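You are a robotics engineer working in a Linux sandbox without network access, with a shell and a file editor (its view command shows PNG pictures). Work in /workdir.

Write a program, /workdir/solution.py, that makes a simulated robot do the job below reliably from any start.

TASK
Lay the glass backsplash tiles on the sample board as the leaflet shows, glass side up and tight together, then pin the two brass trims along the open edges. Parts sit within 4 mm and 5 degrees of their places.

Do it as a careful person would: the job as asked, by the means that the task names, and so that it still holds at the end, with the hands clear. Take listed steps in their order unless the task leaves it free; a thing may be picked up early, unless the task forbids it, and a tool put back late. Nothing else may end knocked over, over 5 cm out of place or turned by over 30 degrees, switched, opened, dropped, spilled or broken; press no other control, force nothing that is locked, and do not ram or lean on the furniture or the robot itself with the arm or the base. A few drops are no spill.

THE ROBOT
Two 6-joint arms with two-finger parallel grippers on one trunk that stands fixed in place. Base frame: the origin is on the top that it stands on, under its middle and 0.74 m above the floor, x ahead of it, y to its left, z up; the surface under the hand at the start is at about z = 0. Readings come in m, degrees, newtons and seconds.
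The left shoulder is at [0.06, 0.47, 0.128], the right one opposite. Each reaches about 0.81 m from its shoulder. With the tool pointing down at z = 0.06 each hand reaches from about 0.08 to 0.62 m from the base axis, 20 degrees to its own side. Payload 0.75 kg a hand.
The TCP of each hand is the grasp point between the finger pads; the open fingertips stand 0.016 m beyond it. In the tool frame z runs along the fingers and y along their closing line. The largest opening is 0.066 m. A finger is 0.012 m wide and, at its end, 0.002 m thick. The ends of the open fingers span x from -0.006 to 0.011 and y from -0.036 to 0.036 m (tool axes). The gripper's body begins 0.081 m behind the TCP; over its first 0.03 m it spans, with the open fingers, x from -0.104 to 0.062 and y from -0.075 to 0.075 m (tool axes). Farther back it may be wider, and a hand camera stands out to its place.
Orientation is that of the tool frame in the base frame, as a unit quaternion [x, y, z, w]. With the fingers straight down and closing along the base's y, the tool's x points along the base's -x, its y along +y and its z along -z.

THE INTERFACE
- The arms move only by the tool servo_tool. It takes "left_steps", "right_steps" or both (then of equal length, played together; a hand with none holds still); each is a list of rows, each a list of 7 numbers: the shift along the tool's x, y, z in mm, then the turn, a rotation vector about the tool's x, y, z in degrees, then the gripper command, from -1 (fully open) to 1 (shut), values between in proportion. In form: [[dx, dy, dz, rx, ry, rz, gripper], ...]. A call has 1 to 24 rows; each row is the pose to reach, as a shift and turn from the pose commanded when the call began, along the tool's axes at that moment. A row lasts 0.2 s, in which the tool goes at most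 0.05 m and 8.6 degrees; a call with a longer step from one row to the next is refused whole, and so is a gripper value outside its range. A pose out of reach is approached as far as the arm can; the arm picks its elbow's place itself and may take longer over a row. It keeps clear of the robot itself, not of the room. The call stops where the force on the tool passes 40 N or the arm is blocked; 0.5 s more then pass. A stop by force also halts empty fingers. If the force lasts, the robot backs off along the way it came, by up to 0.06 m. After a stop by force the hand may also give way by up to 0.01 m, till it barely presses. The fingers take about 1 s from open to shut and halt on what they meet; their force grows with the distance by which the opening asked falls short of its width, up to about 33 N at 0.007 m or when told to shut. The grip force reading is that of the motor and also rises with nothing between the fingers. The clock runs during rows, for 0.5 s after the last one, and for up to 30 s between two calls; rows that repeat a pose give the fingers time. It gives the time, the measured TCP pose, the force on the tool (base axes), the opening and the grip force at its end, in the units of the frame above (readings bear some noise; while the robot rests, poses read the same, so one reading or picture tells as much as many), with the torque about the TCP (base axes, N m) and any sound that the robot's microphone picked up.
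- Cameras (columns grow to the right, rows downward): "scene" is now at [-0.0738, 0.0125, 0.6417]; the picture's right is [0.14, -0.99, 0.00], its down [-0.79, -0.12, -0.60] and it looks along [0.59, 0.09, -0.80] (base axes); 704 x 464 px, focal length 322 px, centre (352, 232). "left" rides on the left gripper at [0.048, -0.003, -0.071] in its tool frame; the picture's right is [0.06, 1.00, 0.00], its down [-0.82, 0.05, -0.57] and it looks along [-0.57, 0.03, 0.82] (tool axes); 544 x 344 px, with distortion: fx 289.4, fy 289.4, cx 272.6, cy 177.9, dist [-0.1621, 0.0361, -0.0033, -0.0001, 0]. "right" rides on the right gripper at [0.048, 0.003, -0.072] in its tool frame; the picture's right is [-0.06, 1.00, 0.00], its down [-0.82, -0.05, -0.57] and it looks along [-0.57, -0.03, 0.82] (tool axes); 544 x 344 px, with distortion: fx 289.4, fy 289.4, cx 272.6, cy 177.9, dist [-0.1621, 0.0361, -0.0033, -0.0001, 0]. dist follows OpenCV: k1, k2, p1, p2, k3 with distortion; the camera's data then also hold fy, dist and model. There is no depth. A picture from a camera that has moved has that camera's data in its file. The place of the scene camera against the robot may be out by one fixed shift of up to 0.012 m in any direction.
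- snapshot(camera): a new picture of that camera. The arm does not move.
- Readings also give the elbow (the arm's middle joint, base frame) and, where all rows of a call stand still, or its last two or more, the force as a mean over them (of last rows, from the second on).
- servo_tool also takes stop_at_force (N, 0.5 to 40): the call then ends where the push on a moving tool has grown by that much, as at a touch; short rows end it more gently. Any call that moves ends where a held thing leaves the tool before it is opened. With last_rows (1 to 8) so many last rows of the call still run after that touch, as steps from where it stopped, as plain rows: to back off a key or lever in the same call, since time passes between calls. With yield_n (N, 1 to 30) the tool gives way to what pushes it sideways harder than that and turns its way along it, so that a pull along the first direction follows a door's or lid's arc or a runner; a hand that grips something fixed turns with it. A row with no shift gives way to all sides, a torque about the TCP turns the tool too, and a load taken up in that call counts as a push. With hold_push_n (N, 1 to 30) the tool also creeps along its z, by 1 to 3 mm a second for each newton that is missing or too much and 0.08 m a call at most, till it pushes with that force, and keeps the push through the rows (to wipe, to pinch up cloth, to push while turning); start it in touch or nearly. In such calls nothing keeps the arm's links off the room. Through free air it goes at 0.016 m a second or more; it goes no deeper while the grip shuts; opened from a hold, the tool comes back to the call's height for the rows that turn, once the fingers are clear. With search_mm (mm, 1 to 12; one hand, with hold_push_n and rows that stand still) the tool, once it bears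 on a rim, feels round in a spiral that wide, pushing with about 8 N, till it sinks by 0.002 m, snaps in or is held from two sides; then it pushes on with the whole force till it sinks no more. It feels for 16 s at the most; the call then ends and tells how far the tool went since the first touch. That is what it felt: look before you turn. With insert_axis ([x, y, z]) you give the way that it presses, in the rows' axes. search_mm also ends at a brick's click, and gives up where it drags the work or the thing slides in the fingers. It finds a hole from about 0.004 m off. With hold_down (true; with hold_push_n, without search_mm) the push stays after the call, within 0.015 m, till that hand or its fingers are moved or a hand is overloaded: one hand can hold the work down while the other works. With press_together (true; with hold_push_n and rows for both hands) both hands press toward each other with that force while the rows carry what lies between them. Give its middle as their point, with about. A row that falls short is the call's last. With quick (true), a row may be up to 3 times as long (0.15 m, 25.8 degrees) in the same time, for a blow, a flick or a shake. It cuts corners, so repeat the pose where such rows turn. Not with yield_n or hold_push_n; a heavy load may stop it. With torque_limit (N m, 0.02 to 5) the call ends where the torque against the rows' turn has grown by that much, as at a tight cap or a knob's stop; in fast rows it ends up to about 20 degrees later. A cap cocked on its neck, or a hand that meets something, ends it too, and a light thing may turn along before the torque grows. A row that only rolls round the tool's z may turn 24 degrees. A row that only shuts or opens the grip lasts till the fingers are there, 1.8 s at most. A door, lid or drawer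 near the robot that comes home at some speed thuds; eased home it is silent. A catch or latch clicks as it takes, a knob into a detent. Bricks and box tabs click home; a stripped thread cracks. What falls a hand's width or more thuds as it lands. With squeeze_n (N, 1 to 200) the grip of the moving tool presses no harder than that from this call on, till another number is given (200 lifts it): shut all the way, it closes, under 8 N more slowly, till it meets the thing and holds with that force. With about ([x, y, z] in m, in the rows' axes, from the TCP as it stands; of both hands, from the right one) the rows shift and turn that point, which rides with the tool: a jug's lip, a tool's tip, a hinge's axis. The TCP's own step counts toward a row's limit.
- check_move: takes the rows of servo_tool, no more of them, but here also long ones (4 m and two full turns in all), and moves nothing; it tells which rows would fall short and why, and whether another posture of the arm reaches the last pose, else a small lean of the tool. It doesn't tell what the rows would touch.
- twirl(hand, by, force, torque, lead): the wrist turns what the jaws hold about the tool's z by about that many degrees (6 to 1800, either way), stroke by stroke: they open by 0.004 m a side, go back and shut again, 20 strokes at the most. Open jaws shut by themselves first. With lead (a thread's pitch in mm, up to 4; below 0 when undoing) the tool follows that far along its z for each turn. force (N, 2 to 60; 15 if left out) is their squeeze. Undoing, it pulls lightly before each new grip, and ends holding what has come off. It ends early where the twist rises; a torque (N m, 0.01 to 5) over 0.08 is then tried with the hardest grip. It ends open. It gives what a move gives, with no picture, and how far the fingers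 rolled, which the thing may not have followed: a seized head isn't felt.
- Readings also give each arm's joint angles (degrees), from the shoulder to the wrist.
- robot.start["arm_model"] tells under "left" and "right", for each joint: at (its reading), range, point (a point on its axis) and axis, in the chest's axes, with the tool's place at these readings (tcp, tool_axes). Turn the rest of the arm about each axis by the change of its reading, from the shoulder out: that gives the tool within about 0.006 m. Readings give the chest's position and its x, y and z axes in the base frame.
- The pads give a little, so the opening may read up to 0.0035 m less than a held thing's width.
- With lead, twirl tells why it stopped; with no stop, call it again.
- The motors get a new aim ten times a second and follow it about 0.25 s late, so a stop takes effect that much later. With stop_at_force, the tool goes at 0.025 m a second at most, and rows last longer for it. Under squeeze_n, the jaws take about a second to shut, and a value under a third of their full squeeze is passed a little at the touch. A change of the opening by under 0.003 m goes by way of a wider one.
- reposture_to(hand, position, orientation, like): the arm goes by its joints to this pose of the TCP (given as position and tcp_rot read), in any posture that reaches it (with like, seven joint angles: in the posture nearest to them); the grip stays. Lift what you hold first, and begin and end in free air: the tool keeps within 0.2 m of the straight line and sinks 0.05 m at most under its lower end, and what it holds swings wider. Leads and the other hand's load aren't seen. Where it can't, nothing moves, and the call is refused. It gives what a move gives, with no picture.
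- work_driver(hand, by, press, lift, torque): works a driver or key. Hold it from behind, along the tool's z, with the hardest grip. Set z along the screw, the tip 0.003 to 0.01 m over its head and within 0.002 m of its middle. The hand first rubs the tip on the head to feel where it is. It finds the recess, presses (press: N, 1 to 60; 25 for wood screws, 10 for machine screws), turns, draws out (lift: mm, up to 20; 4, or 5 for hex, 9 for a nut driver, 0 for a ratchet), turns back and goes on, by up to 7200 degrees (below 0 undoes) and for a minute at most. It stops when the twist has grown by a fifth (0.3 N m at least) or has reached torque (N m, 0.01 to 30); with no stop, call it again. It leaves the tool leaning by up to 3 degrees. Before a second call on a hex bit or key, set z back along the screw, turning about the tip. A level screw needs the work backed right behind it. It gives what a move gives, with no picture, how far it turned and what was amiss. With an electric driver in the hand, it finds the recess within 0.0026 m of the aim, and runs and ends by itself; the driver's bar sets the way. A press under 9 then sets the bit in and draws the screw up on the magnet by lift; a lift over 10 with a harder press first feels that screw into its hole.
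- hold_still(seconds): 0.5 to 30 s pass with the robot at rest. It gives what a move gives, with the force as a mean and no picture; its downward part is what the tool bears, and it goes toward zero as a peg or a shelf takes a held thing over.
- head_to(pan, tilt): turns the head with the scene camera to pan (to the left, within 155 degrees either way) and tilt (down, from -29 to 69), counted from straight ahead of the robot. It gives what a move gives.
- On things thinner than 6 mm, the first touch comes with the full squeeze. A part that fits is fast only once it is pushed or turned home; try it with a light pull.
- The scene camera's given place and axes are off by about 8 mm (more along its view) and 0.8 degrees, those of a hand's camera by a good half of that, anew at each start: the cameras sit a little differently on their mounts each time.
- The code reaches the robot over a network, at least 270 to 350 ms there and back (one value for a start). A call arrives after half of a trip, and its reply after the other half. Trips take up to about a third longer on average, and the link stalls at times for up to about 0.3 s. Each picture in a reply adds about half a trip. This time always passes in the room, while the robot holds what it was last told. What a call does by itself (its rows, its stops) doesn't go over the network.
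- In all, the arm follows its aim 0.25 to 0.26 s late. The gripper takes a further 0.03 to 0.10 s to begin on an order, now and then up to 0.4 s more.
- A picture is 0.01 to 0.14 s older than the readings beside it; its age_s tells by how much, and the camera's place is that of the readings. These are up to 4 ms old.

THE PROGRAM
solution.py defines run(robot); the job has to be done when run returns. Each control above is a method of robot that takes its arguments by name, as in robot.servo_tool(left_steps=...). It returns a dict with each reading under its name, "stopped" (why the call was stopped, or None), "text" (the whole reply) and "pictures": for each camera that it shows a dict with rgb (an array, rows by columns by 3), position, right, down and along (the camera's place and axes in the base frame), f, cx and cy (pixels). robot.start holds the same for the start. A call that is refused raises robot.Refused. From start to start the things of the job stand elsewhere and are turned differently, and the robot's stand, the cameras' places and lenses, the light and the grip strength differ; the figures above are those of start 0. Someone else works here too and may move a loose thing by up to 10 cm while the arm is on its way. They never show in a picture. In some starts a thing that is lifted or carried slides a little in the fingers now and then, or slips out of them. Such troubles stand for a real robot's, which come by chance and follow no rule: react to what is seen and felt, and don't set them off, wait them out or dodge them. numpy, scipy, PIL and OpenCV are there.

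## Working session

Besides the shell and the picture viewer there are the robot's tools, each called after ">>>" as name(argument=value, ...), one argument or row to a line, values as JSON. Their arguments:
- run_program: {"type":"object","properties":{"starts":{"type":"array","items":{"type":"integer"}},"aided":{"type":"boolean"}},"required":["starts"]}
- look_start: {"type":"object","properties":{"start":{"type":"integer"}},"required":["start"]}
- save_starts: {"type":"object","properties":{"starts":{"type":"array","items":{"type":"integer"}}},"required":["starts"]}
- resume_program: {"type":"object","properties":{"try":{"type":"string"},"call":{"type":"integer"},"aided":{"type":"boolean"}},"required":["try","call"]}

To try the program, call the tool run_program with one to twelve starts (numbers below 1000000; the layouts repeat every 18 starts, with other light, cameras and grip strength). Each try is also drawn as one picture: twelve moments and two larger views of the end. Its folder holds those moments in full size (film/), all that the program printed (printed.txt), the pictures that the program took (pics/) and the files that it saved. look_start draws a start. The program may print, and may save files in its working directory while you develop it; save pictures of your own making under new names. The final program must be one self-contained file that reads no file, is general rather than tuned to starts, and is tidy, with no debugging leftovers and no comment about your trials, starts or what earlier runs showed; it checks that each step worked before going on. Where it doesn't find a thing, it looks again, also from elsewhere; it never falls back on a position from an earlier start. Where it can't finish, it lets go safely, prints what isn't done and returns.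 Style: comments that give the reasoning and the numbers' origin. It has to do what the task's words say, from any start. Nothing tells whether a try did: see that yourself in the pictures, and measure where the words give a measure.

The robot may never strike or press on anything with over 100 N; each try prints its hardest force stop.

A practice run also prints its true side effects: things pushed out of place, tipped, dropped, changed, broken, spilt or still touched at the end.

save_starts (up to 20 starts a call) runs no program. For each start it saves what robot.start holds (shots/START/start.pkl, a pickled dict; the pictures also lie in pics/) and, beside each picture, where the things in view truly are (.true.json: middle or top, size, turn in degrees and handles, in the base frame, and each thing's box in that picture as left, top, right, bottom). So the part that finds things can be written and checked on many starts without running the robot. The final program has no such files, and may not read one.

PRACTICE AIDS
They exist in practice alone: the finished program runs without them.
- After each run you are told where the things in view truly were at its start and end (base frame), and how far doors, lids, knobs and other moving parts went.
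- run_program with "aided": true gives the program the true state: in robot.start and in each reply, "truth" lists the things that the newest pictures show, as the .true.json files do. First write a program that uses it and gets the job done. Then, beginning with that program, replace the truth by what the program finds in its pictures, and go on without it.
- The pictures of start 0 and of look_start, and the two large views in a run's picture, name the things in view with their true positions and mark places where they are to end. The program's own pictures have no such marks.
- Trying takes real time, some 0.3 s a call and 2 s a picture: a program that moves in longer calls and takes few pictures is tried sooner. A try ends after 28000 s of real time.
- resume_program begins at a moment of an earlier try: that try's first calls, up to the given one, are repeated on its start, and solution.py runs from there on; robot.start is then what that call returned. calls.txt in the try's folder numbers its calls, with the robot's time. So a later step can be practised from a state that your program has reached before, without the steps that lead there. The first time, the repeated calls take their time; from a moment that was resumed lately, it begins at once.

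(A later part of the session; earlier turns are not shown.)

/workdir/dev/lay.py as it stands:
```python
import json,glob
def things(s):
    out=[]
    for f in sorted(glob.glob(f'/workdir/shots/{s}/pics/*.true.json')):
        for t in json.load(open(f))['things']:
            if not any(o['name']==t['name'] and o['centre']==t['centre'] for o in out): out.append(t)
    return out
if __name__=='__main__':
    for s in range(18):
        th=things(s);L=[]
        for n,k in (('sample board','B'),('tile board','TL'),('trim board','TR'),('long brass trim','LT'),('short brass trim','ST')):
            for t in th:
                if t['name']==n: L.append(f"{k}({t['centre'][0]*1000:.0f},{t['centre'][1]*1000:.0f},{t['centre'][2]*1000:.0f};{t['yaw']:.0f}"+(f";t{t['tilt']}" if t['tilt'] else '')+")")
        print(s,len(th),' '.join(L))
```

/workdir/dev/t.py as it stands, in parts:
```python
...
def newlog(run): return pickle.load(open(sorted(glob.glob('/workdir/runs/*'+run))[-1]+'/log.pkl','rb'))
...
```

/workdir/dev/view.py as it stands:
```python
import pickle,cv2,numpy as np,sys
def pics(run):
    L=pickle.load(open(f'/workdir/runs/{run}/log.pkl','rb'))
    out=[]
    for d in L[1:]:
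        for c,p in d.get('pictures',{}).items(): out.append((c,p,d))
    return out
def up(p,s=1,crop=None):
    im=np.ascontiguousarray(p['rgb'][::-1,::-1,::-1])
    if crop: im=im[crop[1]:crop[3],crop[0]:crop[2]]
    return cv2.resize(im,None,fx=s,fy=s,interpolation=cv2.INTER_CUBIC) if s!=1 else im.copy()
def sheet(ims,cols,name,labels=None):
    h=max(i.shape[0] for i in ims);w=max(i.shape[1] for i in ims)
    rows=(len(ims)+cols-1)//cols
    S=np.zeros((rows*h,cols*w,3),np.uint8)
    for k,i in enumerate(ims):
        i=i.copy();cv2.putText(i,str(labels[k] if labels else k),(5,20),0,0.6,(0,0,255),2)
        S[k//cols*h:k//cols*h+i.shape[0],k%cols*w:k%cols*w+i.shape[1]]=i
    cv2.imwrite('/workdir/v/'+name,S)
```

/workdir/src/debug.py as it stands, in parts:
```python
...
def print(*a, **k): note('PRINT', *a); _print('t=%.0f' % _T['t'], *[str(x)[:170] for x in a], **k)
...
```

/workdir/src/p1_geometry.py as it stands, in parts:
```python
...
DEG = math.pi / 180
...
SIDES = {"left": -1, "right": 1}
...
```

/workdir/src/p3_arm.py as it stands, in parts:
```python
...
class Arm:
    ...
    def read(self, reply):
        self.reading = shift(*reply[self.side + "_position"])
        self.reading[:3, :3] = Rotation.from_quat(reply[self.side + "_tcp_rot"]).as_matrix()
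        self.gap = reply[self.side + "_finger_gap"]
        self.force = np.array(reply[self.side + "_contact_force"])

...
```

```bash
cd /workdir; export OMP_NUM_THREADS=1; cat dev/feas.py | head -60; python3 - <<'E'
exec(open('/workdir/dev/t.py').read())
for r in (21,27,24,34,23):
    L=newlog('020_start%d'%r)
    for side in SIDES:
        R=[];S=[];X=[]
        for p in L['plays'][2:400]:
            q=p['rows']
            if p['side']!=side or p['stopped'] or len(q)<4 or any(x is None for x in q[-3:]): continue
            lead=q[-2]-q[-1];R.append((p['after']-q[-1])/DEG);S.append(np.sign(lead)*(np.abs(lead)>.1*DEG))
        R,S=np.array(R),np.array(S)
        if len(R)>12: print(r,side[0],len(R),'short by',-np.sum(R*S,0)/np.abs(S).sum(0),'sd',(R-S*np.sum(R*S,0)/np.abs(S).sum(0)).std(0))
E
```

```text
exec(open('/workdir/dev/t.py').read())
from lay import things
def places():
    out=[];y=CORNER[1]
    for row in ROWS:
        x=CORNER[0]
        for k in row:
            out.append((k,shift(x+k.size[0]/2,y-k.size[1]/2,0.004)));x+=k.size[0]
        y-=row[0].size[1]
    return out
def ok(side,H):
    for dz in (0,0.05):
        q=backward(side,shift(z=dz)@H)
        if q is None or np.any(q<JOINT_LOW) or np.any(q>JOINT_HIGH): return False
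    return True
for s in range(18):
    th=things(s);b=[t for t in th if t['name']=='sample board'][0]
    B=shift(*b['centre'][:2],0.02)@turn(2,b['yaw']*DEG)
    line=[]
    for k,P in places():
        res=[]
        for t in th:
            if t['name']!=k.name: continue
            S=truepose(t);best=None
            for lean in sorted(range(-25,46,5),key=abs):
                G=turn(1,-lean*DEG)@POINTING_DOWN
                for side in SIDES:
                    if any(ok(side,S@a@G) for a in same_looks(k)) and any(ok(side,B@P@a@G) for a in same_looks(k)): best=side[0]+str(lean);break
                if best:break
            res.append(best or ('L' if t['centre'][1]>0 else 'R')+'--')
        line.append('/'.join(res))
    print(s,b['yaw'],' | '.join(line))
21 r 390 short by [-0.09 -0.12  0.05 -0.04 -0.02  0.06] sd [0.18 0.27 0.22 0.17 0.18 0.27]
27 r 50 short by [-0.09 -0.24 -0.06 -0.13 -0.05  0.07] sd [0.21 0.33 0.26 0.26 0.23 0.32]
24 l 31 short by [-0.19 -0.31  0.05 -0.    0.05 -0.1 ] sd [0.31 0.34 0.42 0.57 0.27 0.46]
24 r 78 short by [-0.17 -0.29 -0.03 -0.01  0.01 -0.03] sd [0.22 0.31 0.36 0.41 0.24 0.36]
34 l 15 short by [-0.26 -0.08  0.15 -0.16  0.03  0.15] sd [0.23 0.28 0.25 0.43 0.15 0.44]
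34 r 205 short by [-0.09 -0.05  0.04 -0.09 -0.04 -0.04] sd [0.2  0.29 0.3  0.29 0.21 0.3 ]
23 l 23 short by [-0.24 -0.27 -0.01 -0.08 -0.15 -0.06] sd [0.38 0.34 0.41 0.59 0.24 0.58]
23 r 47 short by [-0.14 -0.16 -0.06 -0.06 -0.   -0.04] sd [0.26 0.37 0.35 0.49 0.3  0.38]
```

```bash
cd /workdir && ls && ls src dev && wc -l src/*.py
```

```text
__pycache__
build.sh
dev
old
pics
runs
shots
solution.py
src
start0
v
dev:
an1.py
an2.py
an3.py
an4.py
an5.py
an6.py
an7.py
an8.py
bg.py
boardfit.pkl
e1.py
e2.py
e3.py
e4.py
e5.py
e6.py
e7.py
ed.py
ehead.py
explib.py
feas.py
fingerfit.pkl
jm.py
jm2.py
jm3.py
kin0.py
lay.py
mosaic.py
moved.py
plot.py
pushes.py
show.py
stiff.py
t.py
tb1.py
tfollow.py
tilegeo.py
tp1.py
tplan.py
tscan.py
ttrim.py
view.py
vis0.py
wall.py
x_exam.py
x_near.py
x_stiff.py
x_trim1.py
zoom.py

src:
debug.py
p1_geometry.py
p2_vision.py
p3_arm.py
p4_things.py
p5_plan.py
p6_bench.py
p7_job.py
p8_trim.py
p9_run.py
   120 src/debug.py
   275 src/p1_geometry.py
   461 src/p2_vision.py
   152 src/p3_arm.py
   231 src/p4_things.py
   196 src/p5_plan.py
   213 src/p6_bench.py
   231 src/p7_job.py
    60 src/p8_trim.py
    59 src/p9_run.py
  1998 total
```

```bash
cd /workdir && cat src/p1_geometry.py src/p3_arm.py
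```

```text
import itertools
import math
from collections import namedtuple

import cv2
import numpy as np
from scipy.spatial.transform import Rotation

MM = 0.001
DEG = math.pi / 180


# ---------------------------------------------------------------------------
# Poses: 4 x 4 matrices in metres
# ---------------------------------------------------------------------------

def shift(x=0.0, y=0.0, z=0.0):
    pose = np.eye(4)
    pose[:3, 3] = x, y, z
    return pose


def turn(axis, angle):
    """A turn about x (0), y (1) or z (2)."""
    i, j = (axis + 1) % 3, (axis + 2) % 3
    pose = np.eye(4)
    pose[i, i] = pose[j, j] = math.cos(angle)
    pose[j, i] = math.sin(angle)
    pose[i, j] = -pose[j, i]
    return pose


def inverse(pose):
    back = np.eye(4)
    back[:3, :3] = pose[:3, :3].T
    back[:3, 3] = -pose[:3, :3].T @ pose[:3, 3]
    return back


def apply(pose, points):
    return np.asarray(points) @ pose[:3, :3].T + pose[:3, 3]


def to_pose(step):
    """The pose of a step, which is a shift followed by a rotation vector."""
    pose = shift(*step[:3])
    pose[:3, :3] = Rotation.from_rotvec(step[3:]).as_matrix()
    return pose


def to_step(pose):
    return np.r_[pose[:3, 3], Rotation.from_matrix(pose[:3, :3]).as_rotvec()]


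def frame(axes, origin):
    """A pose from rounded axes (as columns), made exactly square."""
    u, _, v = np.linalg.svd(axes)
    pose = shift(*origin)
    pose[:3, :3] = u @ v
    return pose


def adjoint(pose):
    """Carries a small step from the axes of a pose to those of its parent."""
    axes = pose[:3, :3]
    return np.block([[axes, np.cross(pose[:3, 3], axes.T).T], [np.zeros((3, 3)), axes]])


def spread(*sigmas):
    """The covariance of a step from (mm, degrees) or from six such figures."""
    sigmas = np.repeat(sigmas, 6 // len(sigmas))
    return np.diag((sigmas * np.repeat([MM, DEG], 3)) ** 2)


def heading(pose):
    return math.atan2(pose[1, 0], pose[0, 0])


def level(pose):
    """The same place and heading, without any tilt."""
    return shift(*pose[:3, 3]) @ turn(2, heading(pose))


def wrap(angle):
    return (angle + math.pi) % (2 * math.pi) - math.pi


def distance(a, b):
    return float(np.linalg.norm(a[:3, 3] - b[:3, 3]))


def ramp(value, zero, one):
    return np.clip((value - zero) / (one - zero), 0, 1)


# ---------------------------------------------------------------------------
# The things of the job. Sizes were measured in hand-camera pictures.
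# ---------------------------------------------------------------------------

Box = namedtuple("Box", "low high colour")
Kind = namedtuple("Kind", "name size colour")


def box_mm(low, high, colour):
    return Box(np.array(low) * MM, np.array(high) * MM, colour)


def kind_mm(name, size, colour):
    return Kind(name, tuple(length * MM for length in size), colour)


# The board's frame lies in the middle of its top face, x to the right and y
# upward as the leaflet draws it, with the fixed brass rails at left and top.
SLAB = box_mm((-155, -122.5, -20), (155, 122.5, 0), "grey")
RAILS = [box_mm((-147, -72.5, 0), (-135, 114.5, 14), "brass"),
         box_mm((-147, 102.5, 0), (127, 114.5, 14), "brass")]
CORNER = np.array([-135, 102.5]) * MM
BOARD_TOP = 20 * MM
HOLES = np.array([(-122, -79), (90, -79), (121.5, -60), (121.5, 77)]) * MM
HOLE_RADIUS = 3.15 * MM

# A part's frame lies in its middle, x along it and z toward its show side.
GREEN = kind_mm("green tile", (100, 50, 8), "green")
GREEN_HALF = kind_mm("green half tile", (50, 50, 8), "green")
WHITE = kind_mm("white tile", (100, 50, 8), "white")
WHITE_HALF = kind_mm("white half tile", (50, 50, 8), "white")
TEAL = kind_mm("teal tile", (100, 50, 8), "teal")
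TEAL_HALF = kind_mm("teal half tile", (50, 50, 8), "teal")
MOSAIC = kind_mm("blue mosaic strip", (125, 25, 8), "blue")
LONG_TRIM = kind_mm("long brass trim", (262, 12, 14), "brass")
SHORT_TRIM = kind_mm("short brass trim", (187, 12, 14), "brass")
PIN_LENGTH, PIN_RADIUS, PIN_FROM_END = 9 * MM, 2.5 * MM, 25 * MM

TILE_KINDS = [GREEN, GREEN_HALF, WHITE, WHITE_HALF, TEAL, TEAL_HALF, MOSAIC]
TRIM_KINDS = [SHORT_TRIM, LONG_TRIM]

# A kind of part and the pose on the board where one belongs.
Slot = namedtuple("Slot", "kind place")


def tile_rows(*rows):
    """Slots for rows of tiles from the top rail down, each from the left rail on."""
    slots, top = [], CORNER[1]
    for row in rows:
        # Pushed tight, each tile takes up half a millimetre less than its nominal size.
        lengths, width = np.array([kind.size[0] for kind in row]) - 0.5 * MM, row[0].size[1] - 0.5 * MM
        middles = CORNER[0] + np.cumsum(lengths) - lengths / 2
        slots.append([Slot(kind, shift(x, top - width / 2, kind.size[2] / 2)) for kind, x in zip(row, middles)])
        top -= width
    return slots


def trim_slot(kind, holes):
    x, y = holes[1] - holes[0]
    return Slot(kind, shift(*holes.mean(0), kind.size[2] / 2) @ turn(2, math.atan2(y, x)))


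# Steps 2 to 5 of the leaflet lay one row each.
ROWS = tile_rows((GREEN, GREEN, GREEN_HALF), (MOSAIC, MOSAIC),
                 (WHITE_HALF, WHITE, WHITE), (GREEN, TEAL, TEAL_HALF))
# Step 6 pins both trims, in no given order. The short one goes first, for
# then each trim has a stop just beyond its +x end: the top rail, the short trim.
TRIMS = [trim_slot(SHORT_TRIM, HOLES[2:]), trim_slot(LONG_TRIM, HOLES[:2])]


def part_box(kind):
    half = np.array(kind.size) / 2
    return Box(-half, half, kind.colour)


def slot_box(slot):
    corners = apply(slot.place, box_corners(part_box(slot.kind)))
    return Box(corners.min(0), corners.max(0), slot.kind.colour)


def pin_feet(kind):
    x = kind.size[0] / 2 - PIN_FROM_END
    return np.array([(sign * x, 0, -kind.size[2] / 2 - PIN_LENGTH) for sign in (-1, 1)])


def outline_points(length, width, spacing=12 * MM):
    """A grid of points over a rectangle in the plane z = 0."""
    x, y = (np.linspace(-side / 2, side / 2, math.ceil(side / spacing) + 1) for side in (length, width))
    return np.array([(a, b, 0) for a in x for b in y])


def box_corners(box):
    return np.array(list(itertools.product(*zip(box.low, box.high))))


def box_distance(box, points):
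    """How far points lie outside a box; zero within it."""
    return np.linalg.norm(np.maximum(np.maximum(box.low - points, points - box.high), 0), axis=-1)


def same_looks(kind):
    """The turns about a part's z that leave it looking the same."""
    count = 4 if kind.size[0] == kind.size[1] else 2
    return [turn(2, 2 * math.pi * k / count) for k in range(count)]


# ---------------------------------------------------------------------------
# The arms. Link lengths are those of robot.start["arm_model"].
# ---------------------------------------------------------------------------

SIDES = {"left": -1, "right": 1}
UPPER_ARM, UPPER_ARM_BEND = math.hypot(0.06, 0.3), math.atan2(0.06, 0.3)
FOREARM, WRIST_TO_TCP = 0.3, 0.1997
# "The hand" here is the middle of the fingertips' edge, with the tool's axes.
TCP_TO_HAND = shift(4.3 * MM, 0, 16 * MM)
TIP_HALF_WIDTH = 4.9 * MM
FULL_GAP = 66 * MM
POINTING_DOWN = turn(1, math.pi)
# The joints' ranges less a margin. The elbow stays bent and the wrist folded,
# clear of the postures in which small moves of the hand swing the joints.
JOINT_LOW = np.array([-150, -90, 32, -150, 20, -168]) * DEG
JOINT_HIGH = np.array([150, 66, 165, 150, 120, 168]) * DEG


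def shoulder(side):
    return np.array([0.06, -0.47 * SIDES[side], 0.1281])


def arm_frames(side, joints):
    """The poses of the elbow, the wrist and the hand."""
    elbow = (shift(*shoulder(side)) @ turn(2, joints[0]) @ turn(1, joints[1])
             @ shift(0.06, 0, 0.3) @ turn(1, joints[2]))
    wrist = elbow @ shift(z=FOREARM) @ turn(2, joints[3]) @ turn(1, joints[4])
    return elbow, wrist, wrist @ turn(2, joints[5]) @ shift(z=WRIST_TO_TCP) @ TCP_TO_HAND


def forward(side, joints):
    return arm_frames(side, joints)[2]


def backward(side, hand):
    """The joints (elbow up) that put the hand at a pose; None out of reach."""
    x, y, z = apply(hand, -TCP_TO_HAND[:3, 3] - (0, 0, WRIST_TO_TCP)) - shoulder(side)
    out = math.hypot(x, y)
    cosine = (out * out + z * z - UPPER_ARM ** 2 - FOREARM ** 2) / (2 * UPPER_ARM * FOREARM)
    if abs(cosine) > 1:
        return None
    bend = math.acos(cosine)
    swing = math.atan2(y, x)
    lift = (math.atan2(out, z) - UPPER_ARM_BEND
            - math.atan2(FOREARM * math.sin(bend), UPPER_ARM + FOREARM * cosine))
    elbow = bend + UPPER_ARM_BEND
    rest = turn(1, -lift - elbow) @ turn(2, -swing) @ hand
    return np.array([swing, lift, elbow, math.atan2(rest[1, 2], rest[0, 2]),
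                     math.acos(max(-1.0, min(1.0, rest[2, 2]))), math.atan2(rest[2, 1], -rest[2, 0])])


def given_mount(side):
    """The camera's pose on the hand as the robot reports it."""
    s = SIDES[side]
    axes = [[-0.0598 * s, -0.8157, -0.5755], [0.9982, -0.049 * s, -0.0342 * s], [0, -0.5765, 0.8171]]
    return inverse(TCP_TO_HAND) @ frame(np.array(axes), (0.048, 0.003 * s, -0.0714))


# A finger in the hand's frame (mm), y counted outward from its inner tip.
# Three straight edges of its silhouette serve to find the camera's true mount.
FINGER_EDGES = np.array([[(4.9, -0.1, 0), (-4.9, -0.1, 0)],
                         [(-4.9, -0.1, 0), (-21.55, 4.56, -46)],
                         [(4.9, 1.82, 0), (14.1, 22.2, -46)]]) * MM
FINGER_OUTLINE = np.array([(-32, 7.5, -76), (-4.9, -0.1, 0), (4.9, -0.1, 0), (4.9, 1.8, 0),
                           (14.1, 22.2, -46), (17, 27, -58), (24, 29, -62), (26, 60, -62),
                           (-4, 80, -76)]) * MM
# The gripper's body as the task gives it, with the wrist behind it.
HAND_BODY = box_mm((-108, -75, -150), (66, 75, -72), None)


def on_finger(points, gap, sign):
    return (points + (0, gap / 2, 0)) * (1, sign, 1)


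# ---------------------------------------------------------------------------
# Moving an arm
# ---------------------------------------------------------------------------

# Friction stops each joint this far short of its command, whichever way it
# goes (measured from commands and readings). At the shoulder it grows with reach.
JOINT_LAG = np.array([0.13, 0.5, 0.33, 0.12, 0.15, 0.2]) * DEG
JOINT_LAG_PER_METRE = np.array([0, 1.25, 0, 0, 0, 0]) * DEG
# The joints give like springs (N m per radian, measured by pressing on the table).
JOINT_STIFFNESS = np.array([143, 380, 380, 80, 240, 10])
ROW_SHIFT, ROW_TURN, CALL_ROWS = 49 * MM, 8.4 * DEG, 24  # the limits of servo_tool
TRAVEL_STEP, CAREFUL_STEP = 30 * MM, 8 * MM  # per row of 0.2 s
SAFE_LEEWAY = 8 * DEG  # what JOINT_LOW and JOINT_HIGH leave to the real limits


class Trouble(Exception):
    """A step didn't work out."""


class Arm:
    """One arm. Poses are true ones: its calibration is added to what it reads."""

    def __init__(self, robot, side):
        self.robot, self.side = robot, side
        self.offsets = np.zeros(6)
        self.mount = given_mount(side)
        self.read(robot.start)
        self.opening = self.gap
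        self.command, self.command_known = self.reading, False
        self.load = None

    def read(self, reply):
        self.reading = shift(*reply[self.side + "_position"])
        self.reading[:3, :3] = Rotation.from_quat(reply[self.side + "_tcp_rot"]).as_matrix()
        self.gap = reply[self.side + "_finger_gap"]
        self.force = np.array(reply[self.side + "_contact_force"])

    @property
    def joints(self):
        return backward(self.side, self.reading @ TCP_TO_HAND) + self.offsets

    @property
    def hand(self):
        return forward(self.side, self.joints)

    def solve(self, hand, leeway=0.0):
        """The true joints for a pose, or None if they aren't within their ranges."""
        joints = backward(self.side, hand)
        if joints is None:
            return None
        read = joints - self.offsets
        return joints if np.all((read > JOINT_LOW - leeway) & (read < JOINT_HIGH + leeway)) else None

    def picture(self):
        data = self.robot.snapshot(camera=self.side)["pictures"][self.side]
        # The arm settles a little after a call, so the picture's own pose is the fresher reading.
        camera = frame(np.array([data["right"], data["down"], data["along"]]).T, data["position"])
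        self.reading = camera @ inverse(TCP_TO_HAND @ given_mount(self.side))
        return Picture(data, self.mount, self.hand, self.gap)

    def line(self, start, goal, step):
        """Joints along a straight line of the hand, turning as the joints would by themselves."""
        end = self.solve(goal, SAFE_LEEWAY / 2)
        if end is None:
            raise Trouble(f"the {self.side} arm can't reach {np.round(goal[:3, 3], 3)}")
        begin = forward(self.side, start)
        count = math.ceil(max(distance(begin, goal) / step, np.abs(end - start).max() / (6 * DEG), 1))
        swung, straight = np.linspace(start, end, count + 1)[1:], []
        for joints, place in zip(swung, np.linspace(begin[:3, 3], goal[:3, 3], count + 1)[1:]):
            pose = forward(self.side, joints)
            pose[:3, 3] = place
            straight.append(self.solve(pose, SAFE_LEEWAY))
        return list(swung) if any(joints is None for joints in straight) else straight

    def give(self, joints, force):
        """How far beyond the joints their command must lie for the hand to push with a force."""
        place = forward(self.side, joints)[:3, 3]
        levers = [(forward(self.side, joints + 1e-6 * step)[:3, 3] - place) / 1e-6 for step in np.eye(6)]
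        return np.array(levers) @ force / JOINT_STIFFNESS

    def move(self, *legs, pressing=False, force=None, **options):
        """Plays legs in order, each a pose to travel to, a (pose, step) pair or a new opening.

        With a force, the hand ends by pushing with it. Merely aiming beyond a stop
        would push askew, as the arm is four times softer sideways than along its reach.
        """
        legs = [(leg, TRAVEL_STEP) if isinstance(leg, np.ndarray) else leg for leg in legs]
        joints, rows = self.joints, []
        for leg, following in zip(legs, legs[1:] + [None]):
            if not isinstance(leg, tuple):
                self.opening = leg
                rows.append((rows[-1][0] if rows else self.command, leg))
                continue
            goal, step = leg
            lag = JOINT_LAG + JOINT_LAG_PER_METRE * np.linalg.norm(goal[:3, 3] - shoulder(self.side))
            for ahead in self.line(joints, goal, step):
                lead = lag * np.clip((ahead - joints) / (0.04 * DEG), -1, 1)
                rows.append((self._tool(ahead + lead), self.opening))
                joints = ahead
            if following is None and force is not None:
                rows += [(self._tool(joints + lead + share * self.give(joints, force)), self.opening) for share in (0.35, 0.7, 1, 1)]
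            elif not isinstance(following, tuple) or following[1] < step:
                # The joints need 0.4 s to catch up. Then the command falls back
                # to where they are, or they would slowly creep on toward it.
                rows += [rows[-1]] * 2 + [(self._tool(joints), self.opening)]
        stopped = self.play(rows, **options)
        if stopped:
            raise Trouble(f"the {self.side} arm {stopped}")
        if not pressing and force is None:
            # The robot doesn't tell its command, but in free air the reading now shows it.
            drift = to_step(inverse(self.command) @ self.reading)
            self.command = self.command @ to_pose(drift * (0.6 if self.command_known else 1))
            self.command_known = True

    def reach(self, goal, within):
        """Corrects what a move has left of its error. A degree counts as 1.7 mm."""
        for _ in range(3):
            if np.linalg.norm(to_step(inverse(self.hand) @ goal) * np.repeat([1, 0.1], 3)) > within:
                self.move(goal)

    @property
    def holding(self):
        """The pads give, so the gap reads up to 3.5 mm less than what they hold."""
        return self.load is not None and -5 * MM < self.gap - self.load.width < 2.5 * MM

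    def _tool(self, joints):
        return forward(self.side, joints - self.offsets) @ inverse(TCP_TO_HAND)

    def play(self, rows, **options):
        """Sends (tool pose, opening) rows, split as the robot's limits ask. Returns why it stopped short, or None."""
        fine, last = [], self.command
        for pose, opening in rows:
            step = to_step(inverse(last) @ pose)
            count = math.ceil(max(np.linalg.norm(step[:3]) / ROW_SHIFT, np.linalg.norm(step[3:]) / ROW_TURN, 1))
            fine += [(last @ to_pose(step * (k + 1) / count), opening) for k in range(count)]
            last = pose
        for first in range(0, len(fine), CALL_ROWS):
            chunk = fine[first:first + CALL_ROWS]
            steps = [(to_step(inverse(self.command) @ pose) / np.repeat([MM, DEG], 3)).round(3).tolist()
                     + [float(np.clip(1 - 2 * opening / FULL_GAP, -1, 1))] for pose, opening in chunk]
            try:
                reply = self.robot.servo_tool(**{self.side + "_steps": steps}, **options)
            except self.robot.Refused as refusal:
                return f"was refused a move: {refusal}"
            self.read(reply)
            self.command, self.opening = chunk[-1]
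            if reply["stopped"] or "out of reach" in reply["text"]:
                self.command, self.command_known = self.reading, False
                return reply["stopped"] or "fell short of its goal"
        return None
```

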